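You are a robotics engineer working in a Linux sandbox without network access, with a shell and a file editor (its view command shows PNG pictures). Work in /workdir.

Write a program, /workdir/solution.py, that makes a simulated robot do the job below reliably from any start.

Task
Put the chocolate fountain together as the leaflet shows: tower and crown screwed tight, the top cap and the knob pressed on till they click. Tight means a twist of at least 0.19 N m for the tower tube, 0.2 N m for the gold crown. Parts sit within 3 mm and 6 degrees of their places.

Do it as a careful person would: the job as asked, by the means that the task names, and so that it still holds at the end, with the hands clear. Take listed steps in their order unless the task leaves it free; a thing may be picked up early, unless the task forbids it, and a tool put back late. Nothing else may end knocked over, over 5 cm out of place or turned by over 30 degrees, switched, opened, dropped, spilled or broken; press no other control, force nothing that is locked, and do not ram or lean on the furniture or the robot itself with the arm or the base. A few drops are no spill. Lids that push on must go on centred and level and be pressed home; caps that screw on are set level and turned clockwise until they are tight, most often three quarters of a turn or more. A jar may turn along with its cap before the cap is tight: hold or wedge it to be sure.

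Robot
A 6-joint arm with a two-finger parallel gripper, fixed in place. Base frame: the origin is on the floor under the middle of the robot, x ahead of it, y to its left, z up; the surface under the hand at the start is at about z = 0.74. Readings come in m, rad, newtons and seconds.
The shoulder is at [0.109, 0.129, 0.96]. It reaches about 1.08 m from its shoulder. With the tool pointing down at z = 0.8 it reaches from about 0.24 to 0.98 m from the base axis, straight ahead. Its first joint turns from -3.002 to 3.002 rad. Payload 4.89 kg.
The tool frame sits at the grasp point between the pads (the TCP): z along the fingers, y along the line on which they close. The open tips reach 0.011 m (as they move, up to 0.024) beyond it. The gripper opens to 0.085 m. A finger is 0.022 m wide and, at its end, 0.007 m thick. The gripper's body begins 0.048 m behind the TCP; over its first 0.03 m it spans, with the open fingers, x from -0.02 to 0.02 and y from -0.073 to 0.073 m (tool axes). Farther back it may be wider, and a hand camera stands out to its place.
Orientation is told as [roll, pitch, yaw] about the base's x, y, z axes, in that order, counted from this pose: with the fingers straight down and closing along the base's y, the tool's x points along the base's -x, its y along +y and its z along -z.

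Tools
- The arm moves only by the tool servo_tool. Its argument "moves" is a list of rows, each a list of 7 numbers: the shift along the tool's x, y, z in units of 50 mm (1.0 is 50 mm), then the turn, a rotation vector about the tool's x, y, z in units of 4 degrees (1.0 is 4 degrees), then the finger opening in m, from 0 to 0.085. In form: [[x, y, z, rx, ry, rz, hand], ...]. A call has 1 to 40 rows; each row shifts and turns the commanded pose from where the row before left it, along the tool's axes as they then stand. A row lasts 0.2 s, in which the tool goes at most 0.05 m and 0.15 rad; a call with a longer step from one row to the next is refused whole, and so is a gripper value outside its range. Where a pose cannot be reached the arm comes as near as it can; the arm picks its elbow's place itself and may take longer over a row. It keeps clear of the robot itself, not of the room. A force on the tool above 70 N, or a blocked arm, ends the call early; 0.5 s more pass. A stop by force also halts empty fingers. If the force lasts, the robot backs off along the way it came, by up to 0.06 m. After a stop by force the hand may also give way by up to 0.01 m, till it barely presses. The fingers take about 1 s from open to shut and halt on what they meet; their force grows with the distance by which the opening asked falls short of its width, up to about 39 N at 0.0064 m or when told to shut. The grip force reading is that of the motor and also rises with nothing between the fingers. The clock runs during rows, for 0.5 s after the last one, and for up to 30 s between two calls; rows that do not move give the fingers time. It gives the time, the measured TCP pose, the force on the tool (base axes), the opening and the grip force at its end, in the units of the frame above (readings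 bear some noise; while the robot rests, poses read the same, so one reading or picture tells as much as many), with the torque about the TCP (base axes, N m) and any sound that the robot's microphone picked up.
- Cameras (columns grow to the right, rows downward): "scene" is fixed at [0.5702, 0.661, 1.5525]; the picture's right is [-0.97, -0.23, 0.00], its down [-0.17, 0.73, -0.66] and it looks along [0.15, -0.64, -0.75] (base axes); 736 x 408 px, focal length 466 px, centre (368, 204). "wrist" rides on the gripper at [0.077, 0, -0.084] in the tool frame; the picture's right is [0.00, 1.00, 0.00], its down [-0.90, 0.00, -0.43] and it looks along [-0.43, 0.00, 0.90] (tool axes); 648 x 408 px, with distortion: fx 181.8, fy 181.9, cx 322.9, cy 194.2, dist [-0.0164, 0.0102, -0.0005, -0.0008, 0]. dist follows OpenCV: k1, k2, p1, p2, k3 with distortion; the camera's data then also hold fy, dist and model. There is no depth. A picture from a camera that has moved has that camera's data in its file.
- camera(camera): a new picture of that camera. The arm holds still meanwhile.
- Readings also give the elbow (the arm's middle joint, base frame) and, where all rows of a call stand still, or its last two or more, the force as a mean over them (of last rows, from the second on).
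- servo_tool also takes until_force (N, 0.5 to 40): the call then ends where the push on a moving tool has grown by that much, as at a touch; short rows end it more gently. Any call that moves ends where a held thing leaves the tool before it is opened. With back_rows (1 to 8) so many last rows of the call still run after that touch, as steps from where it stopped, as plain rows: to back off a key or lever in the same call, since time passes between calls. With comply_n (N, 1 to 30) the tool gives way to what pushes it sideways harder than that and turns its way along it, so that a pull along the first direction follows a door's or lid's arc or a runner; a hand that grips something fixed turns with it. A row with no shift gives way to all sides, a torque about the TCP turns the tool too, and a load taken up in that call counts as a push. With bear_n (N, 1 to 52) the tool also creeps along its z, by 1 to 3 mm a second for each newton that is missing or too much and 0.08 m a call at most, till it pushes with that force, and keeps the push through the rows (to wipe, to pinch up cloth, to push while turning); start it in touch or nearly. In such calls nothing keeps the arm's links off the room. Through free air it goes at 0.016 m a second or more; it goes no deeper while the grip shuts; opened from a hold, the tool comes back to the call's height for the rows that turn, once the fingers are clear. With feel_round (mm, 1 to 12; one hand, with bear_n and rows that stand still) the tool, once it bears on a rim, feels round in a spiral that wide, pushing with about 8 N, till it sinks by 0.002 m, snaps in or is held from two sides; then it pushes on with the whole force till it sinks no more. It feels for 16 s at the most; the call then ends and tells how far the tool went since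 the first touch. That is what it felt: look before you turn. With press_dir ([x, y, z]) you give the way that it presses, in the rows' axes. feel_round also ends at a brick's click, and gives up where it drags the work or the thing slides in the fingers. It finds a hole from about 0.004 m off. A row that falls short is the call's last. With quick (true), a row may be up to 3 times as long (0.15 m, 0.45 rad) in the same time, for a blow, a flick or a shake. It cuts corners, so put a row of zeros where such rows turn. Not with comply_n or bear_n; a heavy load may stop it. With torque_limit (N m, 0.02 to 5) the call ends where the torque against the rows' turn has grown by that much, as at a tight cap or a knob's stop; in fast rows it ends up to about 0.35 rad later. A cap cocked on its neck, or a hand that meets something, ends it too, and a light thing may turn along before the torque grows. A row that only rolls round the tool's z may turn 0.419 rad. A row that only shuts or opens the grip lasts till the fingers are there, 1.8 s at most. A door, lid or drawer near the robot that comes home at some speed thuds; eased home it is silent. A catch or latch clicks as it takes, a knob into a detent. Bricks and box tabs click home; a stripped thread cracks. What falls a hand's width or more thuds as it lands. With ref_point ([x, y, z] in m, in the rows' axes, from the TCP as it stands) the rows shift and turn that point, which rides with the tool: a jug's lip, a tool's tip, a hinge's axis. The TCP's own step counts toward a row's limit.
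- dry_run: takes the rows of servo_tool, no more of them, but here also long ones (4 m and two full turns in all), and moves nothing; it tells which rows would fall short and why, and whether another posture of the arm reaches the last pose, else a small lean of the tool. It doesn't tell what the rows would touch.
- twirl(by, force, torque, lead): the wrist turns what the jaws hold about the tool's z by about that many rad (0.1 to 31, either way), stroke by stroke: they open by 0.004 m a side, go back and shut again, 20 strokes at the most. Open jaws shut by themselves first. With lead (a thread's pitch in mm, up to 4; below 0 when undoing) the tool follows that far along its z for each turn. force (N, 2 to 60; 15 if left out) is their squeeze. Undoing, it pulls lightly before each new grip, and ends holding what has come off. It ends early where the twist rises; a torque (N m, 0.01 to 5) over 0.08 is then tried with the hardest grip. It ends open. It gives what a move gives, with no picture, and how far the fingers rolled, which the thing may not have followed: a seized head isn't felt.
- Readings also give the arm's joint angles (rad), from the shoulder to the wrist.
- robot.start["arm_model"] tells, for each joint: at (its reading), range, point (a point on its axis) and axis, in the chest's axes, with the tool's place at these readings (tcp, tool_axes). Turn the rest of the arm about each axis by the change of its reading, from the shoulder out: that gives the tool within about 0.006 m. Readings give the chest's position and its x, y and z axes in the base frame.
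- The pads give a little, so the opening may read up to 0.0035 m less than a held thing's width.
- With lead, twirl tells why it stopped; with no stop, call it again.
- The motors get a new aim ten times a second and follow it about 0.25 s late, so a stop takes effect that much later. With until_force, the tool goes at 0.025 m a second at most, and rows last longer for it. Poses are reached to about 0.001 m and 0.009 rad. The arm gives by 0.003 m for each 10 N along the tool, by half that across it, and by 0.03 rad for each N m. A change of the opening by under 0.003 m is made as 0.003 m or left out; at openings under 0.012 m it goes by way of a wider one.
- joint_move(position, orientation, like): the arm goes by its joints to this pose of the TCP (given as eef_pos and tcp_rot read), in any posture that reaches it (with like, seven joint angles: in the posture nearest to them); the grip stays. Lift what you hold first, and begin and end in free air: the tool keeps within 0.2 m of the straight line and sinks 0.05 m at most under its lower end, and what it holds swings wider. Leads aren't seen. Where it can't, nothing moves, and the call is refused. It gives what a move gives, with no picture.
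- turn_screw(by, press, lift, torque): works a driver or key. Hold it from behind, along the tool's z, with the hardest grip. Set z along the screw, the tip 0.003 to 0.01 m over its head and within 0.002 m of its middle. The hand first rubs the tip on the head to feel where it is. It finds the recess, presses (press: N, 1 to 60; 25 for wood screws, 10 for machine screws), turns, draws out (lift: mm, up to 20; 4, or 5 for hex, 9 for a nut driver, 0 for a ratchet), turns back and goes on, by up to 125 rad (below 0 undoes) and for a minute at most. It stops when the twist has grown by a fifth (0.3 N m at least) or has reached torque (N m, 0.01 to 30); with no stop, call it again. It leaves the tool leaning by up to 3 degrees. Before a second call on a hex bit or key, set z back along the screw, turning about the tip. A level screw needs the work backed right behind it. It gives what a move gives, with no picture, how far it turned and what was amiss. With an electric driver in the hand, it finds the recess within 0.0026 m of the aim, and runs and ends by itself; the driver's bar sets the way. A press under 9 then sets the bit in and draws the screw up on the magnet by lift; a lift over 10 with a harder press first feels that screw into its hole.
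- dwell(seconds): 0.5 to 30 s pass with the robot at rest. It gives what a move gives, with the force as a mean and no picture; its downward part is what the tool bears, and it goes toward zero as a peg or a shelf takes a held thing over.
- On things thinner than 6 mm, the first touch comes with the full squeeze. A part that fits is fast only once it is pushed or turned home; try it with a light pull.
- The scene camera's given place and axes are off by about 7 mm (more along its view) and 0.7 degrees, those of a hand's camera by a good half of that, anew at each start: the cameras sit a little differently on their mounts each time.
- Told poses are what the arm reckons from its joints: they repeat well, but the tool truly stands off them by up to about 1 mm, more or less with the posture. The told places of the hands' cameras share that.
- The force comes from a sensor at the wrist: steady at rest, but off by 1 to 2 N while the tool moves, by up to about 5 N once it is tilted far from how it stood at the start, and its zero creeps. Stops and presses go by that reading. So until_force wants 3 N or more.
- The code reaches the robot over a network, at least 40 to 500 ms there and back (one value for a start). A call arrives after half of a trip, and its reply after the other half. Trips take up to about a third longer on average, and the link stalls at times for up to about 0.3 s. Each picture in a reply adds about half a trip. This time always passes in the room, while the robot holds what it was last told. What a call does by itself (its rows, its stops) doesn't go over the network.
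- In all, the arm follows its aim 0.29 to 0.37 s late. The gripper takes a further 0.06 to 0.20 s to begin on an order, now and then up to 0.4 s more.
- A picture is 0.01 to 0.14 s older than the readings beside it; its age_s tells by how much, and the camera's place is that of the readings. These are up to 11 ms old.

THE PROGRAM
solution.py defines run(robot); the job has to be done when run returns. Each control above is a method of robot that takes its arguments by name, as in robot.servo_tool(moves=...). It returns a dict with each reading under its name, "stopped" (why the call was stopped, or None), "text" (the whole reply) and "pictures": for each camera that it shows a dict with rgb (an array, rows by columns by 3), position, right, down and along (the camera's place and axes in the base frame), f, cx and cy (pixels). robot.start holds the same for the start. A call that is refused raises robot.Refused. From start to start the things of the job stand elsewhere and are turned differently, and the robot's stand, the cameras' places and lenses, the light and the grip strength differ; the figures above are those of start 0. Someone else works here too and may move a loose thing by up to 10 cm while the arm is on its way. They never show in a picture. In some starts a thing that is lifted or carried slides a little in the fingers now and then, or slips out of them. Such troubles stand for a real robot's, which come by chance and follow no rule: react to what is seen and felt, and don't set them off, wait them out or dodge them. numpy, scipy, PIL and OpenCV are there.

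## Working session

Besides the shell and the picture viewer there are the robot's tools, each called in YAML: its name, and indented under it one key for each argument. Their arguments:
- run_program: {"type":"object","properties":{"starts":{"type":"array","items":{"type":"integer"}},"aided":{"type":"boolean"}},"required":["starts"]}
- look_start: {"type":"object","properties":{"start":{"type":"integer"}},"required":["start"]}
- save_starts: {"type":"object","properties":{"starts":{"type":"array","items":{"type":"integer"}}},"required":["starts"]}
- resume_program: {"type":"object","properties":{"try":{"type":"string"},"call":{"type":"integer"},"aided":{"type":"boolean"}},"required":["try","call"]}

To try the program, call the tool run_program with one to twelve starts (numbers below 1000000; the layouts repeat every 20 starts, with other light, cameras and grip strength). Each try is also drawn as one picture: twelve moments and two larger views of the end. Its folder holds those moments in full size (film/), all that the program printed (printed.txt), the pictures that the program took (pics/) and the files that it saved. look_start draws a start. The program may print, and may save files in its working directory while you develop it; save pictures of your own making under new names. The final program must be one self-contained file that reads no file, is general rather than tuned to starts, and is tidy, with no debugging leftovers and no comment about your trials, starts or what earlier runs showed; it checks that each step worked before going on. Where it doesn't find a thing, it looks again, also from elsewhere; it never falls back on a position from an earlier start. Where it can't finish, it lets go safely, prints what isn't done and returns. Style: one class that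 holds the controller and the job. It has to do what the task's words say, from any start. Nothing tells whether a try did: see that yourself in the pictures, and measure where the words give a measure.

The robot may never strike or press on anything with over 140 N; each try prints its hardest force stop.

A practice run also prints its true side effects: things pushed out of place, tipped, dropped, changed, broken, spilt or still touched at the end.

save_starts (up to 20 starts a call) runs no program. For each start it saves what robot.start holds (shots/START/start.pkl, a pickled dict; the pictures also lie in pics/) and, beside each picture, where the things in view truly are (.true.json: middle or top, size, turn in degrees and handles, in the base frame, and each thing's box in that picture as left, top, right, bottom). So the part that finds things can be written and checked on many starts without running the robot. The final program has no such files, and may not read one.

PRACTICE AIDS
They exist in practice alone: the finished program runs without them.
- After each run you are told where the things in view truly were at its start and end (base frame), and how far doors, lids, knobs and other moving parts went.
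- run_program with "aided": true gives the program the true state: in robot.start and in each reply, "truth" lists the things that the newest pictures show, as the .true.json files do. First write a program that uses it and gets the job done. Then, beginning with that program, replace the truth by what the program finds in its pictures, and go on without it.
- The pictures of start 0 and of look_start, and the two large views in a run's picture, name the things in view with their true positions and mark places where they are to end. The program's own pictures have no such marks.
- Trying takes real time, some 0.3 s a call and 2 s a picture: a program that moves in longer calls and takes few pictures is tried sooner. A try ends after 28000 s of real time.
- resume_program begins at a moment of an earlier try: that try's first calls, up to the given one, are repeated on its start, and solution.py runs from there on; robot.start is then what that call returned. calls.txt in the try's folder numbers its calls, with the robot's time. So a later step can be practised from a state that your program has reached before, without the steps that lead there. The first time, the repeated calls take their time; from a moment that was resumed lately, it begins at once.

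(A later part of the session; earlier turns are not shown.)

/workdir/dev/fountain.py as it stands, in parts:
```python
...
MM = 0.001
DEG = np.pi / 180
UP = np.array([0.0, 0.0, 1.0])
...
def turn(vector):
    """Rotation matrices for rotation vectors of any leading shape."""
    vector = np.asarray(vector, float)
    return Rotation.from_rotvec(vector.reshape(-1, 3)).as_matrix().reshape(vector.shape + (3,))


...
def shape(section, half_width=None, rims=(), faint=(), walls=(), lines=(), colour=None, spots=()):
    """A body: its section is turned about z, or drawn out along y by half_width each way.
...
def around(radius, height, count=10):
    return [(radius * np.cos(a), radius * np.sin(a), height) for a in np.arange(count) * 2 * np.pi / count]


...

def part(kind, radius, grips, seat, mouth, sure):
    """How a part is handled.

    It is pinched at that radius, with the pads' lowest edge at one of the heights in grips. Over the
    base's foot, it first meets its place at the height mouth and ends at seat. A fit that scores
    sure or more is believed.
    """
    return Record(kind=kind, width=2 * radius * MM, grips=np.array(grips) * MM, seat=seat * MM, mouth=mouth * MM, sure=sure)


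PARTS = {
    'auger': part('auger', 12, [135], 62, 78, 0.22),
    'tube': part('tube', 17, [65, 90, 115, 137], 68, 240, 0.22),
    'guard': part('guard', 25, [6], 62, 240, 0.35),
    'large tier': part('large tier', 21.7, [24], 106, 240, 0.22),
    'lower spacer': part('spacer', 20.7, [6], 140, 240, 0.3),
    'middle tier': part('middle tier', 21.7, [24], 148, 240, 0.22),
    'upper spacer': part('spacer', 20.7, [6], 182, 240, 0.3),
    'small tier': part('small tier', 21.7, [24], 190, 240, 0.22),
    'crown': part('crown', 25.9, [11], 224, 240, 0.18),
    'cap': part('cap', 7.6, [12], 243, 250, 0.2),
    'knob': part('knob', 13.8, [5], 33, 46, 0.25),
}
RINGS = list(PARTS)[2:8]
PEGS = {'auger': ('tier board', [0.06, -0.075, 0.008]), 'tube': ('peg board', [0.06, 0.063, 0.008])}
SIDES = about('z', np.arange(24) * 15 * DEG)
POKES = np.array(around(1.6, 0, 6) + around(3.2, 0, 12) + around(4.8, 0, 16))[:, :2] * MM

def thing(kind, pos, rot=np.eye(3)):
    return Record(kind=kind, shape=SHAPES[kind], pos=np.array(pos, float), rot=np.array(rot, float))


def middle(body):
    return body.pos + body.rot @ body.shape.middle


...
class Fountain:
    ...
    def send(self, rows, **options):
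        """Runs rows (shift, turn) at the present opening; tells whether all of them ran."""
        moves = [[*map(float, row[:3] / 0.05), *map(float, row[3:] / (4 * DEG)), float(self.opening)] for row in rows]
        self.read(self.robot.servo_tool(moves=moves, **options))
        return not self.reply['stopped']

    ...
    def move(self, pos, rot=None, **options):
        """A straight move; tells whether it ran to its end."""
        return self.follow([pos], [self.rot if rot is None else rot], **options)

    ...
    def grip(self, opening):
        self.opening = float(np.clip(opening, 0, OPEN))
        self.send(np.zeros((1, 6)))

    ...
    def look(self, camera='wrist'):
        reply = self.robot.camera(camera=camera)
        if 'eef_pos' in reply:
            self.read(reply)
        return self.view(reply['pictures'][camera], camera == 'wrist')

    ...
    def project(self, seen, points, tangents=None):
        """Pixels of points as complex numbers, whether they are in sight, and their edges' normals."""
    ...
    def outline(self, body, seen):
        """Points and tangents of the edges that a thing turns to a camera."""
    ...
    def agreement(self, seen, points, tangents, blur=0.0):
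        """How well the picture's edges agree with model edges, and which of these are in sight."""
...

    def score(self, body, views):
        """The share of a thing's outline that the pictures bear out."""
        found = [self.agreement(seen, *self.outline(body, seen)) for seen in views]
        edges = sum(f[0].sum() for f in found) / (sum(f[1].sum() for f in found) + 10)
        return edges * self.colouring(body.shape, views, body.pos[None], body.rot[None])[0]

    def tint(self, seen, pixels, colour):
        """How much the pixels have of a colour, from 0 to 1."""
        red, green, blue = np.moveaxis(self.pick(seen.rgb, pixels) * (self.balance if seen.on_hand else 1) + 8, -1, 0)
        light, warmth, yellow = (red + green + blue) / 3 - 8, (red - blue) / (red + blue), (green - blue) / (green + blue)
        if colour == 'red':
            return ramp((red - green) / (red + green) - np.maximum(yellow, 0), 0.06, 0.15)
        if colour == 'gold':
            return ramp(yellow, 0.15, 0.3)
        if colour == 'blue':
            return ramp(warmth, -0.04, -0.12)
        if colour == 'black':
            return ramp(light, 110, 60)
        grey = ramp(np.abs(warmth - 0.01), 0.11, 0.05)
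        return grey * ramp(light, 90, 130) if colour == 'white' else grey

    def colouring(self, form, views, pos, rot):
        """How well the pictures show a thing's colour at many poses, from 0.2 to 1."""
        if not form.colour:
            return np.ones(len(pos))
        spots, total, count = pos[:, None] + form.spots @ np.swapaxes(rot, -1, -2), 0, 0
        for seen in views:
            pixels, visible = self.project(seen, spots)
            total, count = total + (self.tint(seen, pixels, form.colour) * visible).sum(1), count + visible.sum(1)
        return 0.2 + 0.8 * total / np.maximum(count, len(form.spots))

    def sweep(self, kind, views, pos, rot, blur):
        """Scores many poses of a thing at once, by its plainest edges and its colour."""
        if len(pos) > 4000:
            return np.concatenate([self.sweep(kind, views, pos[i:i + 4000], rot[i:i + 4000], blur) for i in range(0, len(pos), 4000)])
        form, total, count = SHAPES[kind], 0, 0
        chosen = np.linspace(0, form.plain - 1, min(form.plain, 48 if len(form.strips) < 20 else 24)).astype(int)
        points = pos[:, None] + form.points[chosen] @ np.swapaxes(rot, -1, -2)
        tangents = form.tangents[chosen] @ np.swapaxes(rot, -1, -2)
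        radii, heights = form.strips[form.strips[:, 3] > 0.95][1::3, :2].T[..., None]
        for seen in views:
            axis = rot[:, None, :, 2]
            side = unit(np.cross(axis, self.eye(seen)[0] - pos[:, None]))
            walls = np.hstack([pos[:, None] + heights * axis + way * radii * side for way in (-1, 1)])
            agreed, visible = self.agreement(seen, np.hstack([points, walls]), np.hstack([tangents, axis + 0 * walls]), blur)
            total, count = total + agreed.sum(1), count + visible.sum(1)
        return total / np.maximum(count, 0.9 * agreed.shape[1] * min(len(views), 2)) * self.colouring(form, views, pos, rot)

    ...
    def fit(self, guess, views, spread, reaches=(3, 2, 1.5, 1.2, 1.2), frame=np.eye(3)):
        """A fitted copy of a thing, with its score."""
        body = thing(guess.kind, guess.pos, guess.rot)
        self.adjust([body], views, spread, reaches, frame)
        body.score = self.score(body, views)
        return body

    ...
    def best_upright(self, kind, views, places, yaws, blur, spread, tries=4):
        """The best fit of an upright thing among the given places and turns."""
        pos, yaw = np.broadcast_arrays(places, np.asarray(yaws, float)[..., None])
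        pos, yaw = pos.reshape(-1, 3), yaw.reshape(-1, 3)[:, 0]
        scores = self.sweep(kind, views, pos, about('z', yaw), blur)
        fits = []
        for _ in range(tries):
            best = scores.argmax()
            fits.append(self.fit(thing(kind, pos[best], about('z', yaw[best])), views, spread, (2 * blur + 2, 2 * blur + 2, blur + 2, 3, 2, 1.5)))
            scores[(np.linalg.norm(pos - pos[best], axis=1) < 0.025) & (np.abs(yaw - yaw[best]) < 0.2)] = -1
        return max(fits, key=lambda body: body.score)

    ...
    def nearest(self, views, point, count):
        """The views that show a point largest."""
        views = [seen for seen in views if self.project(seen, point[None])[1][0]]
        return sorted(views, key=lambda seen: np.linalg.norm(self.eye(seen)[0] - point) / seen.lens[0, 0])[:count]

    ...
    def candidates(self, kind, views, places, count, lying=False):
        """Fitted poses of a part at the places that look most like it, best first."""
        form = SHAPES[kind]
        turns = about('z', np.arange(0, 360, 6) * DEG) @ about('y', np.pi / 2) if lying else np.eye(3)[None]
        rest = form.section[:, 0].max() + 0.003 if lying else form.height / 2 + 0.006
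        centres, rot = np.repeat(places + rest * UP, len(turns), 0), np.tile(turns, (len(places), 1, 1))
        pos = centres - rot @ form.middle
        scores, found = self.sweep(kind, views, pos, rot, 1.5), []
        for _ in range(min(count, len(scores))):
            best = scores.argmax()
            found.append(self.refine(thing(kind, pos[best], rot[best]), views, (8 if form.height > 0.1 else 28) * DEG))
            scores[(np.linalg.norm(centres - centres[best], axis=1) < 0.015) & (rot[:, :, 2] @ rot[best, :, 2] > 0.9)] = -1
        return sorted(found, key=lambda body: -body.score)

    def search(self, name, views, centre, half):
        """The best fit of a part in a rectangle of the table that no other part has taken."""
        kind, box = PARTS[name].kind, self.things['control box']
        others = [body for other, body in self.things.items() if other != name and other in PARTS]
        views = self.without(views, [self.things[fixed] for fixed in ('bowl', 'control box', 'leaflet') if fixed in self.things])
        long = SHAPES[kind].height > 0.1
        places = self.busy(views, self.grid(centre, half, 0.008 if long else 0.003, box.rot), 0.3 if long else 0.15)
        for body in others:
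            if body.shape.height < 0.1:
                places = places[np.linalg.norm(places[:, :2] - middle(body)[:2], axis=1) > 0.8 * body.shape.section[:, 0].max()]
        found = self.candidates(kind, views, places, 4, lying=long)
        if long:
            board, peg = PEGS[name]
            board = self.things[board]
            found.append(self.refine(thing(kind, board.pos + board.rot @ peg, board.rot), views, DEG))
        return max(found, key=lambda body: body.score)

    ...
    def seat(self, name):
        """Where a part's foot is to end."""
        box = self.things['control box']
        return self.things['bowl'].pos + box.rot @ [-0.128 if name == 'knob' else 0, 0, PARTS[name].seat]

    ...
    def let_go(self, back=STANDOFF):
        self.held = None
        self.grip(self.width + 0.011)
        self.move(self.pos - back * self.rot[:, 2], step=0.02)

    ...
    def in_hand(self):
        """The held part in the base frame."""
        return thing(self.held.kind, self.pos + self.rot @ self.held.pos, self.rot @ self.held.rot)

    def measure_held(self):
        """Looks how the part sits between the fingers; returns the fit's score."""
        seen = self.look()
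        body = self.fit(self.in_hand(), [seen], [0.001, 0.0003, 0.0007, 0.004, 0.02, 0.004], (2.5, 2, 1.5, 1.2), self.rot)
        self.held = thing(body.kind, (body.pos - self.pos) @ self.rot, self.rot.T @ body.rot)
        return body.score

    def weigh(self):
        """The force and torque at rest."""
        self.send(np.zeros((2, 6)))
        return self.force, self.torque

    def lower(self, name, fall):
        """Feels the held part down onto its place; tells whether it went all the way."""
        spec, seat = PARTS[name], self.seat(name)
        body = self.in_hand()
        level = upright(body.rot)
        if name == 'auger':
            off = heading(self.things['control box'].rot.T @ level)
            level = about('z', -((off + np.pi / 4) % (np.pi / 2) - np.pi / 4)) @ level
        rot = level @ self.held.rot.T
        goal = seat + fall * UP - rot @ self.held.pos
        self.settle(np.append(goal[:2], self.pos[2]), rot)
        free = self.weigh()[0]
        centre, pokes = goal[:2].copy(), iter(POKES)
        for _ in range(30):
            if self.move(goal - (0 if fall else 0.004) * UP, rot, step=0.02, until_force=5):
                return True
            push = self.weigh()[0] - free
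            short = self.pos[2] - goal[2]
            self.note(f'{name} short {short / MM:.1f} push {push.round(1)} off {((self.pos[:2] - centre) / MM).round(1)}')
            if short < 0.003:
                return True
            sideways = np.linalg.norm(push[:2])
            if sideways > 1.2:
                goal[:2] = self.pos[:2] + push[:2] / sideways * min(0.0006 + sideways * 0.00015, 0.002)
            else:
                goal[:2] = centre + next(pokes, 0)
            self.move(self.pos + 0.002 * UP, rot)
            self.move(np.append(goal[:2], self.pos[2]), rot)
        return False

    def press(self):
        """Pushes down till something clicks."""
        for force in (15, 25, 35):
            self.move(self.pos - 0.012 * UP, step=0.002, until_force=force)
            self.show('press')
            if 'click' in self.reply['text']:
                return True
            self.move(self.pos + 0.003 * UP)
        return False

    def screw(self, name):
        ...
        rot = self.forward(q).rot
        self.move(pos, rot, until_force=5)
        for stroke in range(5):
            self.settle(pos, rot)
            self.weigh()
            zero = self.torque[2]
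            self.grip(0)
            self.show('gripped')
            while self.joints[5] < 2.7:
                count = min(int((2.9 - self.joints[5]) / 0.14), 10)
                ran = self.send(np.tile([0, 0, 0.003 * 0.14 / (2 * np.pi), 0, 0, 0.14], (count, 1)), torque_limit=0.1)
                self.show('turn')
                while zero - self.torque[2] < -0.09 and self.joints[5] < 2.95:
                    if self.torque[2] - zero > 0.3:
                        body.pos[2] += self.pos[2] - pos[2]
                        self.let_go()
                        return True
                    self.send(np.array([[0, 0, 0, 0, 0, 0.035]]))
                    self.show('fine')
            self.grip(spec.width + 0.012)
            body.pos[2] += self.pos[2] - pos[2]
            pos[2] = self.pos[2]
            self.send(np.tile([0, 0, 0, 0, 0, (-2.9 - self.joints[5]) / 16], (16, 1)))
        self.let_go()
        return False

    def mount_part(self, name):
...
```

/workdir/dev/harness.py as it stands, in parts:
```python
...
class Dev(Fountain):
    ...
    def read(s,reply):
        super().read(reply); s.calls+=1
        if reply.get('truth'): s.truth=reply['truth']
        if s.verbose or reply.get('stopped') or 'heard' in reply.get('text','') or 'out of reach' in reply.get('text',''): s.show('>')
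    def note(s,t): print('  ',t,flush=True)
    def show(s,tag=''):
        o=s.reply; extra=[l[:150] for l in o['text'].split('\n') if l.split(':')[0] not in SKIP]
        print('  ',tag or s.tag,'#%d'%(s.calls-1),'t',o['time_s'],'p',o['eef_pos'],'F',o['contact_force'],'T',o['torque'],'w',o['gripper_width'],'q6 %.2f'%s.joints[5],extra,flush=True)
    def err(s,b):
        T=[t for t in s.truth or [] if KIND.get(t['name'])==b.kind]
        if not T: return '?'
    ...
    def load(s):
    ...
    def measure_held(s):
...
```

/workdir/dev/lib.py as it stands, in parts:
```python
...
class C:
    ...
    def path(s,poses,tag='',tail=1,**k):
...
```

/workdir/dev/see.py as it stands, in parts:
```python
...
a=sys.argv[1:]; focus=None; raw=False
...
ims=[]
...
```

```bash
cd /workdir && python3 - <<'E'
p='dev/fountain.py'; s=open(p).read()
def rep(a,b,c=1):
    global s
    assert s.count(a)>=1,a
    s=s.replace(a,b) if c==0 else s.replace(a,b,c)
def between(a,b,new):
    global s
    i=s.index(a); j=s.index(b,i) if b else len(s)
    s=s[:i]+new+s[j:]
between("    def score(self, body, views):","    def tint(",'''    def score(self, body, views):
        """The share of a thing's outline that the pictures bear out."""
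        found = [self.agreement(seen, *self.outline(body, seen)) for seen in views]
        return sum(f[0].sum() for f in found) / (sum(f[1].sum() for f in found) + 10)

    def likeness(self, body, views):
        """How much the pictures show of a thing, by outline and colour."""
        return body.score * self.colouring(body.shape, views, body.pos[None], body.rot[None])[0]

''')
between("        spots, total, count = pos[:, None] + form.spots","    def sweep(",'''        spots, total, count, best = pos[:, None] + form.spots @ np.swapaxes(rot, -1, -2), 0, 0, 0
        for seen in views:
            pixels, visible = self.project(seen, spots)
            tinted = (self.tint(seen, pixels, form.colour) * visible).sum(1)
            total, count, best = total + tinted, count + visible.sum(1), np.maximum(best, tinted)
        return 0.2 + 0.5 * total / np.maximum(count, len(form.spots)) + 0.3 * best / len(form.spots)

''')
rep("        return max(fits, key=lambda body: body.score)","        return max(fits, key=lambda body: self.likeness(body, views))")
rep("        return sorted(found, key=lambda body: -body.score)","        return found")
rep("the places that look most like it, best first.","the places that look most like it.")
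rep("        return max(found, key=lambda body: body.score)","        return max(found, key=lambda body: self.likeness(body, self.nearest(views, middle(body), 6)))")
between("    def measure_held(self):","    def weigh(",'''    def measure_held(self):
        """Looks how the part sits between the fingers; returns the fit's score."""
        seen, known = self.look(), self.in_hand()
        long = known.shape.height > 0.1
        kept = self.fit(known, [seen], [0.001, 0.0003, 0.001, 0.01 if long else 0.004, 0.04, 0.004], (2.5, 2, 1.5, 1.2), self.rot)
        slips = np.array(list(product(np.arange(-9, 10, 1.5) * MM, np.arange(-4, 17, 2) * MM, np.arange(-24, 25, 1.5 if long else 4) * DEG)))
        pinch, twist = self.pos + 0.01 * self.rot[:, 2], turn(slips[:, 2:] * self.rot[:, 1])
        pos = pinch + twist @ (known.pos - pinch) + slips[:, :2] @ self.rot[:, ::2].T
        best = self.sweep(known.kind, [seen], pos, twist @ known.rot, 0.7).argmax()
        slid = self.fit(thing(known.kind, pos[best], twist[best] @ known.rot), [seen], [0.003, 0.0003, 0.003, 0.01, 0.1, 0.004],
                        (2.5, 2, 1.5, 1.2), self.rot)
        self.note('kept %.2f %s slid %.2f %s' % (kept.score, self.err(kept), slid.score, self.err(slid)))
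        body = slid if slid.score > 1.1 * kept.score else kept
        self.held = thing(body.kind, (body.pos - self.pos) @ self.rot, self.rot.T @ body.rot)
        return body.score

''')
between("        free = self.weigh()[0]","    def press(",'''        centre, depth = goal[:2].copy(), goal[2] - (0 if fall else 0.004)
        for poke in POKES:
            if poke.any():
                self.move(self.pos + 0.003 * UP, rot)
                self.move(np.append(centre + poke, self.pos[2]), rot)
            for force in (7, 12):
                through = self.move(np.append(centre + poke, depth), rot, step=0.02, until_force=force)
                short = self.pos[2] - goal[2]
                self.note(f'{name} short {short / MM:.1f} poke {(poke / MM).round(1)}')
                if through or short < 0.003:
                    return True
                if short + fall > spec.caught:
                    break
            else:
                return True
        return False

''')
rep("def part(kind, radius, grips, seat, mouth, sure):","def part(kind, radius, grips, seat, caught, mouth, sure):")
rep("""Over the
    base's foot, it first meets its place at the height mouth and ends at seat. A fit that scores
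    sure or more is believed.""","""Over the
    base's foot, it first meets its place at the height mouth, has entered at caught and ends at seat.
    A fit that scores sure or more is believed.""")
rep("seat=seat * MM, mouth=mouth * MM, sure=sure)","seat=seat * MM,\n                  caught=(caught - seat) * MM, mouth=mouth * MM, sure=sure)")
between("PARTS = {","RINGS =","""PARTS = {
    'auger': part('auger', 12, [135], 62, 68, 78, 0.22),
    'tube': part('tube', 17, [65, 90, 115, 137], 68, 90, 240, 0.2),
    'guard': part('guard', 25, [6], 62, 67, 240, 0.35),
    'large tier': part('large tier', 21.7, [24], 106, 208, 240, 0.22),
    'lower spacer': part('spacer', 20.7, [6], 140, 222, 240, 0.3),
    'middle tier': part('middle tier', 21.7, [24], 148, 208, 240, 0.22),
    'upper spacer': part('spacer', 20.7, [6], 182, 222, 240, 0.3),
    'small tier': part('small tier', 21.7, [24], 190, 208, 240, 0.22),
    'crown': part('crown', 25.9, [11], 224, 234, 240, 0.18),
    'cap': part('cap', 7.6, [12], 243, 253, 250, 0.2),
    'knob': part('knob', 13.8, [5], 33, 50, 46, 0.25),
}
""")
rep("POKES = np.array(around(1.6","POKES = np.array([(0, 0, 0)] + around(1.6")
between("            while self.joints[5] < 2.7:","            self.grip(spec.width + 0.012)",'''            while self.joints[5] < 2.6:
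                count = min(int((2.8 - self.joints[5]) / 0.14), 14)
                ran = self.send(np.tile([0, 0, 0.003 * 0.14 / (2 * np.pi), 0, 0, 0.14], (count, 1)), torque_limit=0.1)
                self.show('turn')
                for step in range(0 if ran and self.torque[2] - zero < 0.1 else 20):
                    self.send(np.array([[0, 0, 0, 0, 0, 0.035]]))
                    self.note('fine %.2f q6 %.2f z %.4f' % (self.torque[2] - zero, self.joints[5], self.pos[2]))
                    if self.torque[2] - zero > 0.3:
                        body.pos[2] += self.pos[2] - pos[2]
                        self.let_go()
                        return True
                    if self.joints[5] > 2.95 or step > 5 and self.torque[2] - zero < 0.08:
                        break
''')
open(p,'w').write(s)
E
sed -i "s/if s.verbose or reply.get('stopped') or/if s.verbose or (reply.get('stopped') and 'as much as was asked' not in reply['stopped'] and 'amount asked' not in reply['stopped']) or/" dev/harness.py
cat > solution.py <<'E'
import sys; sys.path.insert(0,'/workdir/dev')
from harness import *
def run(robot):
    F=Dev(robot); F.load()
    for name in PARTS:
        F.mount_part(name)
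        print('   end',F.err(F.things[name]),'t',F.reply['time_s'],'#',F.calls-1)
E
```

```text
(no output)
```

run_program:
  starts: [12,0]
  aided: true

```text
start 12: the program ran to its end; ended at 524 s after 326 calls; force stops 0; side effects: none; picture: runs/018_start12/film.png
truly, at the start (base frame, m): fountain base middle [0.743, -0.085, 0.789], turned -92.0 degrees; auger middle [0.849, 0.093, 0.837], turned -85.0 degrees; pierced guard ring middle [0.778, 0.088, 0.761], turned -85.0 degrees; large fountain tier middle [0.854, 0.3, 0.762], turned 107.0 degrees; black spacer middle [0.706, 0.121, 0.759], turned 87.0 degrees; middle fountain tier middle [0.838, -0.364, 0.765], turned -91.0 degrees; black spacer middle [0.67, -0.428, 0.755], turned 43.0 degrees; small fountain tier middle [0.708, 0.221, 0.765], turned -47.0 degrees; tower tube middle [0.852, -0.263, 0.834], turned -91.0 degrees; gold crown middle [0.916, -0.242, 0.758], turned -12.0 degrees; white top cap middle [0.731, -0.327, 0.761], turned -91.0 degrees; red knob middle [0.864, -0.452, 0.749], turned -1.0 degrees
truly, at the end (base frame, m): fountain base middle [0.743, -0.085, 0.789], turned -92.0 degrees; pierced guard ring middle [0.772, -0.086, 0.815], turned -106.0 degrees; large fountain tier middle [0.773, -0.087, 0.863], turned 79.0 degrees; black spacer middle [0.773, -0.086, 0.933], turned 70.0 degrees; middle fountain tier middle [0.773, -0.086, 0.905], turned -78.0 degrees; small fountain tier middle [0.773, -0.086, 0.947], turned -79.0 degrees; gold crown middle [0.773, -0.086, 0.977], turned 167.0 degrees; white top cap middle [0.773, -0.086, 0.997], turned -77.0 degrees; red knob middle [0.645, -0.083, 0.78], turned 27.0 degrees; blue peg board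 middle [0.791, -0.323, 0.752], turned -91.0 degrees; blue tier board middle [0.784, 0.163, 0.751], turned -85.0 degrees; fountain leaflet middle [1.082, -0.053, 0.873], turned -94.0 degrees
 0.9931
   fine 0.24 q6 1.97 z 0.9931
   fine 0.28 q6 2.00 z 0.9931
   fine 0.33 q6 2.04 z 0.9931
   end err [-0.  -0.8 -3. ] tilt 0.0/0 z 0.977 t 440.8 # 226
cap v47 located 0.65 err [ 0.1 -0.8 -0.1] tilt 0.6/0 z 0.761
   picked lean 0 w 0.0156 # 236
   kept 0.31 err [ 0.5 -1.2 -1.1] tilt 0.4/1 z 1.018 slid 0.33 err [  3.7  -7.2 -12.9] tilt 23.0/1 z 1.018
   held v48 0.31 before err [ 0.1 -0.5 -1.3] tilt 0.1/1 z 1.018 after err [ 0.5 -1.2 -1.1] tilt 0.4/1 z 1.018
   cap short 1.9 poke [0. 0.]
   > #242 t 467.9 p [0.7725, -0.0865, 1.0206] F [-0.7, -0.7, 0.4] T [0.13, -0.12, 0.02] w 0.0156 q6 0.77 ['heard: snap', "stopped in row 8: the force on the tool changed by as much as was asked; the commanded pose now lies on the row's line, as far along as the tool got"]
   press #242 t 467.9 p [0.7725, -0.0865, 1.0206] F [-0.7, -0.7, 0.4] T [0.13, -0.12, 0.02] w 0.0156 q6 0.77 ['heard: snap', "stopped in row 8: the force on the tool changed by as much as was asked; the commanded pose now lies on the row's line, as far along as the tool got"]
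   press #244 t 471.2 p [0.7725, -0.0865, 1.0205] F [-3.1, 0.3, 15.7] T [0.15, 0.06, -0.02] w 0.0156 q6 0.77 []
   press #246 t 474.5 p [0.7725, -0.0866, 1.0177] F [-3.4, 0.6, 27.8] T [0.08, 0.05, 0.01] w 0.0156 q6 0.77 []
   end err [-0.  -0.8 -3.4] tilt 0.0/0 z 0.997 t 480.8 # 250
knob v52 located 0.82 err [ 0.4 -0.7  0.7] tilt 0.5/0 z 0.749
   picked lean -15 w 0.0268 # 257
   kept 0.48 err [-0.3  0.2  1.6] tilt 3.6/6 z 0.807 slid 0.50 err [-0.  -0.   1.2] tilt 6.1/6 z 0.807
   held v53 0.48 before err [-0.1  0.1  2.1] tilt 0.3/6 z 0.807 after err [-0.3  0.2  1.6] tilt 3.6/6 z 0.807
   knob short -0.1 poke [0. 0.]
   > #263 t 510.3 p [0.6413, -0.0792, 0.8034] F [0.2, -1.3, 1.1] T [0.16, -0.01, 0.06] w 0.0264 q6 0.50 ['heard: snap', "stopped in row 7: the force on the tool changed by as much as was asked; the commanded pose now lies on the row's line, as far along as the tool got"]
   press #263 t 510.3 p [0.6413, -0.0792, 0.8034] F [0.2, -1.3, 1.1] T [0.16, -0.01, 0.06] w 0.0264 q6 0.50 ['heard: snap', "stopped in row 7: the force on the tool changed by as much as was asked; the commanded pose now lies on the row's line, as far along as the tool got"]
   press #265 t 513.6 p [0.6414, -0.0792, 0.8035] F [-6.9, 0.8, 17.5] T [0.24, 0.02, 0.05] w 0.026 q6 0.50 []
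   press #267 t 516.8 p [0.6414, -0.0791, 0.8032] F [-9.5, 2.5, 34.9] T [0.09, 0.2, 0.06] w 0.0264 q6 0.50 []
   end err [0.  0.2 0.8] tilt 0.0/0 z 0.780 t 523.4 # 271

start 0: the program crashed; ended at 30 s after 23 calls; force stops 0; side effects: none; picture: runs/018_start0/film.png
truly, at the start (base frame, m): fountain base middle [0.774, -0.048, 0.789], turned -90.0 degrees; auger middle [0.85, 0.145, 0.837], turned -86.0 degrees; pierced guard ring middle [0.778, 0.14, 0.761], turned -86.0 degrees; large fountain tier middle [0.851, 0.307, 0.764], turned -27.0 degrees; black spacer middle [0.704, 0.126, 0.759], turned -111.0 degrees; middle fountain tier middle [0.853, -0.378, 0.764], turned 61.0 degrees; black spacer middle [0.689, -0.178, 0.757], turned 92.0 degrees; small fountain tier middle [0.711, 0.251, 0.765], turned -86.0 degrees; tower tube middle [0.902, -0.195, 0.765], turned 56.0 degrees; gold crown middle [0.778, -0.214, 0.761], turned -90.0 degrees; white top cap middle [0.743, -0.334, 0.761], turned -4.0 degrees; red knob middle [0.716, -0.403, 0.749], turned -166.0 degrees; blue peg board middle [0.79, -0.276, 0.752], turned -90.0 degrees; blue tier board middle [0.785, 0.216, 0.751], turned -86.0 degrees
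truly, at the end (base frame, m): fountain base middle [0.774, -0.048, 0.789], turned -90.0 degrees; auger middle [0.803, -0.064, 0.834], turned -67.0 degrees; pierced guard ring middle [0.778, 0.14, 0.761], turned -86.0 degrees; large fountain tier middle [0.851, 0.307, 0.764], turned -27.0 degrees; black spacer middle [0.704, 0.126, 0.759], turned -111.0 degrees; middle fountain tier middle [0.853, -0.378, 0.764], turned 61.0 degrees; black spacer middle [0.689, -0.178, 0.757], turned 92.0 degrees; small fountain tier middle [0.711, 0.251, 0.765], turned -86.0 degrees; tower tube middle [0.902, -0.195, 0.765], turned 56.0 degrees; gold crown middle [0.778, -0.214, 0.761], turned -90.0 degrees; white top cap middle [0.743, -0.334, 0.761], turned -4.0 degrees; red knob middle [0.716, -0.403, 0.749], turned -166.0 degrees; blue peg board middle [0.79, -0.276, 0.752], turned -90.0 degrees; fountain leaflet middle [1.086, -0.033, 0.873], turned -92.0 degrees; blue tier board middle [0.785, 0.216, 0.751], turned -86.0 degrees
auger v2 located 0.35 err [-0.1 -0.2  1. ] tilt 0.1/0 z 0.837
   picked lean 0 w 0.0232 # 8
   kept 0.31 err [-0.3 -0.1  1.1] tilt 1.0/0 z 0.922 slid 0.42 err [ -4.4 -14.3 -10.6] tilt 23.9/0 z 0.922
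   held v3 0.42 before err [-0.4  0.1  1. ] tilt 0.3/0 z 0.922 after err [ -4.4 -14.3 -10.6] tilt 23.9/0 z 0.922
   auger short -3.7 poke [0. 0.]
   end err [ 0.5 16.  54.4] tilt 0.0/78 z 0.834 t 26.1 # 14
tube v7 located 0.40 err [ 0.2 -0.7 -6.3] tilt 90.5/96 z 0.765
Traceback (most recent call last):
  File "solution.py", line 6, in run
    F.mount_part(name)
    ~~~~~~~~~~~~^^^^^^
  File "/workdir/dev/fountain.py", line 1090, in mount_part
    plan = self.pick_up(name, self.locate(name))
  File "/workdir/dev/harness.py", line 36, in pick_up
    s.tag='pick '+name; p=super().pick_up(name,views)
                          ~~~~~~~~~~~~~~~^^^^^^^^^^^^
  File "/workdir/dev/fountain.py", line 958, in pick_up
    raise Unfinished(f'the {name} is out of reach')
fountain.Unfinished: the tube is out of reach
```

```bash
cd /workdir && cut -c1-200 runs/018_start12/printed.txt | head -118
```

```text
auger v2 located 0.58 err [ 1.1 -0.4 -0.1] tilt 0.3/0 z 0.837
   picked lean 0 w 0.0227 # 10
   kept 0.61 err [ 0.2 -1.3  1. ] tilt 0.7/1 z 0.920 slid 0.59 err [-0.4 -0.6 -1.2] tilt 0.8/1 z 0.920
   held v3 0.61 before err [-0.3 -1.   1.1] tilt 0.4/1 z 0.920 after err [ 0.2 -1.3  1. ] tilt 0.7/1 z 0.920
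   auger short 0.4 poke [0. 0.]
   end err [-0.  -0.8  0.7] tilt 0.0/0 z 0.891 t 30.0 # 18
tube v7 located 0.70 err [ 0.2  0.  -0. ] tilt 0.2/0 z 0.834
   picked lean 0 w 0.0328 # 25
   kept 0.64 err [ 0.7 -0.4  0.2] tilt 0.3/0 z 1.081 slid 0.64 err [ 0.7 -0.5  0.3] tilt 0.4/0 z 1.081
   held v8 0.64 before err [ 0.6 -0.7 -0.6] tilt 0.1/0 z 1.081 after err [ 0.7 -0.4  0.2] tilt 0.3/0 z 1.081
   tube short 0.7 poke [0. 0.]
   gripped #39 t 70.4 p [0.7732, -0.087, 0.9697] F [-1.7, -2.1, -0.5] T [-0.02, -0.03, 0.0] w 0.0328 q6 -2.90 ['mean force: [-1.22, -1.19, -0.48]']
   turn #40 t 75.6 p [0.772, -0.0872, 0.9687] F [-6.5, -0.1, 2.5] T [0.06, -0.17, 0.05] w 0.0328 q6 -0.95 []
   turn #41 t 79.1 p [0.7725, -0.0861, 0.9678] F [-5.1, -0.5, 2.2] T [0.09, -0.05, 0.04] w 0.0328 q6 1.02 []
   turn #42 t 82.3 p [0.773, -0.0866, 0.967] F [-0.5, -0.3, 2.3] T [0.07, -0.03, 0.04] w 0.0328 q6 2.69 []
   gripped #49 t 93.2 p [0.7732, -0.0872, 0.9654] F [-1.1, -1.1, -0.4] T [0.06, -0.06, 0.02] w 0.0335 q6 -2.90 ['mean force: [-0.72, -0.71, -0.39]']
   turn #50 t 96.7 p [0.7718, -0.0871, 0.9648] F [-4.3, -1.9, -0.7] T [0.09, -0.08, 0.05] w 0.0335 q6 -0.94 []
   turn #51 t 100.3 p [0.7726, -0.086, 0.9639] F [-2.7, 1.6, 0.9] T [0.06, 0.0, 0.05] w 0.0335 q6 1.02 []
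   turn #52 t 103.4 p [0.7731, -0.0865, 0.9629] F [-0.5, -1.2, 2.4] T [0.12, -0.04, 0.03] w 0.0335 q6 2.69 []
   gripped #59 t 114.0 p [0.773, -0.0868, 0.962] F [-0.3, -0.6, 0.1] T [0.09, -0.04, 0.01] w 0.0341 q6 -2.90 ['mean force: [-0.24, -0.73, -0.18]']
   turn #60 t 116.7 p [0.7726, -0.0875, 0.9618] F [-0.7, -0.7, -0.5] T [0.1, -0.07, -0.11] w 0.0341 q6 -1.93 ['stopped in row 9: the torque grew by the amount asked; the commanded pose is now the meas
   fine 0.13 q6 -1.90 z 0.9618
   fine 0.16 q6 -1.87 z 0.9618
   fine 0.19 q6 -1.84 z 0.9617
   fine 0.20 q6 -1.80 z 0.9617
   fine 0.19 q6 -1.77 z 0.9617
   fine 0.17 q6 -1.73 z 0.9617
   fine 0.14 q6 -1.70 z 0.9617
   fine 0.06 q6 -1.66 z 0.9617
   turn #69 t 125.3 p [0.7723, -0.0873, 0.9617] F [-0.1, -0.7, 0.6] T [0.07, 0.02, -0.27] w 0.0328 q6 -1.53 ['stopped in row 3: the torque grew by the amount asked; the commanded pose is now the measu
   fine 0.26 q6 -1.51 z 0.9617
   fine 0.29 q6 -1.48 z 0.9617
   fine 0.31 q6 -1.45 z 0.9617
   end err [-0.  -0.8 -1.1] tilt 0.0/0 z 0.888 t 132.3 # 75
guard v12 located 0.81 err [ 0.2 -0.8  0.3] tilt 0.1/0 z 0.761
   picked lean -45 w 0.0501 # 85
   kept 0.72 err [-0.1 -0.6  0.2] tilt 0.4/1 z 1.007 slid 0.49 err [14.3 -5.  -3.6] tilt 5.6/1 z 1.007
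   held v13 0.72 before err [-0.  -0.7  0.4] tilt 0.2/1 z 1.007 after err [-0.1 -0.6  0.2] tilt 0.4/1 z 1.007
   guard short 0.7 poke [0. 0.]
   end err [ 1.  -0.8  1. ] tilt 0.0/0 z 0.815 t 174.8 # 91
large tier v17 located 0.77 err [ 0.7 -1.   0.5] tilt 4.8/5 z 0.762
   picked lean 30 w 0.0439 # 101
   kept 0.67 err [-0.1  0.1  0.2] tilt 0.9/1 z 1.009 slid 0.67 err [-0.1  0.1  0.2] tilt 0.8/1 z 1.009
   held v18 0.67 before err [ 0.3 -0.8  0.4] tilt 0.3/1 z 1.009 after err [-0.1  0.1  0.2] tilt 0.9/1 z 1.009
   large tier short 0.4 poke [0. 0.]
   end err [-0.   0.2  0.6] tilt 0.0/0 z 0.863 t 209.4 # 107
lower spacer v22 located 0.77 err [-0.4 -0.2  0.3] tilt 12.2/12 z 0.755
   picked lean 30 w 0.0408 # 117
   kept 0.47 err [-0.3 -0.4  0.5] tilt 0.9/0 z 1.004 slid 0.35 err [ -3.4   5.4 -10.3] tilt 18.9/0 z 1.004
   held v23 0.47 before err [-0.5 -0.1  0.3] tilt 0.5/0 z 1.004 after err [-0.3 -0.4  0.5] tilt 0.9/0 z 1.004
   lower spacer short 0.7 poke [0. 0.]
   end err [-0.  -0.8  0.9] tilt 0.0/0 z 0.891 t 243.7 # 125
middle tier v27 located 0.84 err [ 0.3 -1.   0.1] tilt 0.4/0 z 0.765
   picked lean 0 w 0.0439 # 135
   kept 0.66 err [-0.1 -1.   1. ] tilt 0.9/0 z 1.011 slid 0.66 err [-0.1 -1.3  1.5] tilt 1.2/0 z 1.011
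   held v28 0.66 before err [-0.1 -0.4 -0.2] tilt 0.1/0 z 1.011 after err [-0.1 -1.   1. ] tilt 0.9/0 z 1.011
   middle tier short 0.2 poke [0. 0.]
   end err [-0.  -0.8  0.5] tilt 0.0/0 z 0.905 t 277.1 # 143
upper spacer v32 located 0.84 err [ 0.1 -0.8  0.3] tilt 0.2/0 z 0.759
   picked lean 0 w 0.0412 # 150
   kept 0.63 err [ 0.4  0.2 -0.3] tilt 0.4/1 z 1.005 slid 0.49 err [ 5.1  4.4 -6.1] tilt 2.4/1 z 1.005
   held v33 0.63 before err [ 0.1 -0.2  0. ] tilt 0.2/1 z 1.005 after err [ 0.4  0.2 -0.3] tilt 0.4/1 z 1.005
   upper spacer short 0.3 poke [0. 0.]
   end err [-0.  -0.8  0.5] tilt 0.0/0 z 0.933 t 305.6 # 158
small tier v37 located 0.82 err [ 0.3 -0.1  0.4] tilt 0.3/0 z 0.765
   picked lean 0 w 0.0439 # 168
   kept 0.72 err [ 0.3 -1.1  0.9] tilt 1.7/1 z 1.010 slid 0.74 err [ 0.1 -0.8  0.2] tilt 2.0/1 z 1.010
   held v38 0.72 before err [ 0.5 -1.   1.7] tilt 0.0/1 z 1.010 after err [ 0.3 -1.1  0.9] tilt 1.7/1 z 1.010
   small tier short 0.8 poke [0. 0.]
   end err [-0.  -0.8  1. ] tilt 0.0/0 z 0.947 t 338.6 # 176
crown v42 located 0.76 err [ 0.7 -0.4  0. ] tilt 13.2/14 z 0.758
   picked lean -15 w 0.0516 # 186
   kept 0.62 err [ 0.3 -0.8  0.3] tilt 0.6/1 z 1.008 slid 0.62 err [-0.1 -0.9  0.6] tilt 0.9/1 z 1.008
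   held v43 0.62 before err [ 0.  -1.  -0.2] tilt 0.3/1 z 1.008 after err [ 0.3 -0.8  0.3] tilt 0.6/1 z 1.008
   crown short 5.4 poke [0. 0.]
   crown short 3.2 poke [0. 0.]
   gripped #201 t 382.9 p [0.7733, -0.0867, 1.0001] F [-0.2, -0.7, -0.5] T [0.09, -0.02, 0.0] w 0.0516 q6 -2.91 ['mean force: [-0.47, -0.84, -0.41]']
   turn #202 t 386.9 p [0.7723, -0.0869, 0.9995] F [-4.1, -1.2, 2.4] T [-0.2, -0.25, 0.04] w 0.0516 q6 -0.94 []
   turn #203 t 390.4 p [0.7726, -0.0863, 0.9988] F [-2.4, 1.4, 4.7] T [0.11, 0.01, 0.04] w 0.0516 q6 1.02 []
   turn #204 t 393.5 p [0.7731, -0.0864, 0.9981] F [-1.7, -0.8, 6.1] T [0.12, -0.12, 0.04] w 0.0516 q6 2.70 []
   gripped #209 t 403.0 p [0.7728, -0.0869, 0.9984] F [-0.7, -0.4, 0.0] T [0.05, -0.07, 0.0] w 0.0512 q6 -2.90 ['mean force: [-0.62, -0.62, -0.14]']
   turn #210 t 407.7 p [0.7723, -0.0869, 0.9978] F [-4.6, -2.2, 1.8] T [0.16, -0.07, 0.04] w 0.0512 q6 -0.94 []
   turn #211 t 411.3 p [0.7727, -0.0864, 0.9969] F [-6.6, 0.4, 4.3] T [0.1, 0.0, 0.04] w 0.0512 q6 1.02 []
   turn #212 t 414.4 p [0.7728, -0.0866, 0.9964] F [-1.4, -1.4, 3.8] T [0.16, -0.04, 0.04] w 0.0512 q6 2.70 []
   gripped #216 t 422.6 p [0.773, -0.0869, 0.9949] F [0.1, -1.0, 3.3] T [0.14, 0.0, 0.01] w 0.0504 q6 -2.90 ['mean force: [-0.29, -0.64, 1.57]']
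   turn #217 t 426.9 p [0.7723, -0.0869, 0.9941] F [-3.1, -2.3, 2.7] T [0.14, 0.03, 0.05] w 0.0504 q6 -0.94 []
   turn #218 t 430.6 p [0.7725, -0.0861, 0.9934] F [-4.7, 0.0, 4.8] T [0.13, -0.05, 0.05] w 0.0504 q6 1.02 []
   turn #219 t 432.8 p [0.7727, -0.0861, 0.9931] F [-0.5, -0.9, 0.7] T [0.15, -0.07, -0.15] w 0.0501 q6 1.91 ['stopped in row 8: the torque grew by the amount asked; the commanded pose is now the meas
   fine 0.20 q6 1.93 z 0.9931
   fine 0.24 q6 1.97 z 0.9931
   fine 0.28 q6 2.00 z 0.9931
   fine 0.33 q6 2.04 z 0.9931
   end err [-0.  -0.8 -3. ] tilt 0.0/0 z 0.977 t 440.8 # 226
cap v47 located 0.65 err [ 0.1 -0.8 -0.1] tilt 0.6/0 z 0.761
   picked lean 0 w 0.0156 # 236
   kept 0.31 err [ 0.5 -1.2 -1.1] tilt 0.4/1 z 1.018 slid 0.33 err [  3.7  -7.2 -12.9] tilt 23.0/1 z 1.018
   held v48 0.31 before err [ 0.1 -0.5 -1.3] tilt 0.1/1 z 1.018 after err [ 0.5 -1.2 -1.1] tilt 0.4/1 z 1.018
   cap short 1.9 poke [0. 0.]
   > #242 t 467.9 p [0.7725, -0.0865, 1.0206] F [-0.7, -0.7, 0.4] T [0.13, -0.12, 0.02] w 0.0156 q6 0.77 ['heard: snap', "stopped in row 8: the force on the tool changed by as much as was asked; the c
   press #242 t 467.9 p [0.7725, -0.0865, 1.0206] F [-0.7, -0.7, 0.4] T [0.13, -0.12, 0.02] w 0.0156 q6 0.77 ['heard: snap', "stopped in row 8: the force on the tool changed by as much as was asked; t
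   press #244 t 471.2 p [0.7725, -0.0865, 1.0205] F [-3.1, 0.3, 15.7] T [0.15, 0.06, -0.02] w 0.0156 q6 0.77 []
   press #246 t 474.5 p [0.7725, -0.0866, 1.0177] F [-3.4, 0.6, 27.8] T [0.08, 0.05, 0.01] w 0.0156 q6 0.77 []
   end err [-0.  -0.8 -3.4] tilt 0.0/0 z 0.997 t 480.8 # 250
knob v52 located 0.82 err [ 0.4 -0.7  0.7] tilt 0.5/0 z 0.749
   picked lean -15 w 0.0268 # 257
   kept 0.48 err [-0.3  0.2  1.6] tilt 3.6/6 z 0.807 slid 0.50 err [-0.  -0.   1.2] tilt 6.1/6 z 0.807
   held v53 0.48 before err [-0.1  0.1  2.1] tilt 0.3/6 z 0.807 after err [-0.3  0.2  1.6] tilt 3.6/6 z 0.807
   knob short -0.1 poke [0. 0.]
   > #263 t 510.3 p [0.6413, -0.0792, 0.8034] F [0.2, -1.3, 1.1] T [0.16, -0.01, 0.06] w 0.0264 q6 0.50 ['heard: snap', "stopped in row 7: the force on the tool changed by as much as was asked; the co
   press #263 t 510.3 p [0.6413, -0.0792, 0.8034] F [0.2, -1.3, 1.1] T [0.16, -0.01, 0.06] w 0.0264 q6 0.50 ['heard: snap', "stopped in row 7: the force on the tool changed by as much as was asked; th
   press #265 t 513.6 p [0.6414, -0.0792, 0.8035] F [-6.9, 0.8, 17.5] T [0.24, 0.02, 0.05] w 0.026 q6 0.50 []
   press #267 t 516.8 p [0.6414, -0.0791, 0.8032] F [-9.5, 2.5, 34.9] T [0.09, 0.2, 0.06] w 0.0264 q6 0.50 []
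   end err [0.  0.2 0.8] tilt 0.0/0 z 0.780 t 523.4 # 271
```

View /workdir/runs/018_start12/film.png

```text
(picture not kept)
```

```bash
cd /workdir && python3 dev/see.py 018_start0 3 018_start12 3 8 13 18 23 43 48 53 017_start0 8 -c held; cp /tmp/v/a.png /tmp/v/b.png;  python3 dev/see.py 018_start0 3 018_start12 3 8 13 18 23 43 48 53 017_start0 8 -c held -r; python3 -c "
import cv2,numpy as np
cv2.imwrite('/tmp/v/a.png',np.vstack([cv2.imread('/tmp/v/a.png'),cv2.imread('/tmp/v/b.png')]))"
```

```text
(no output)
```

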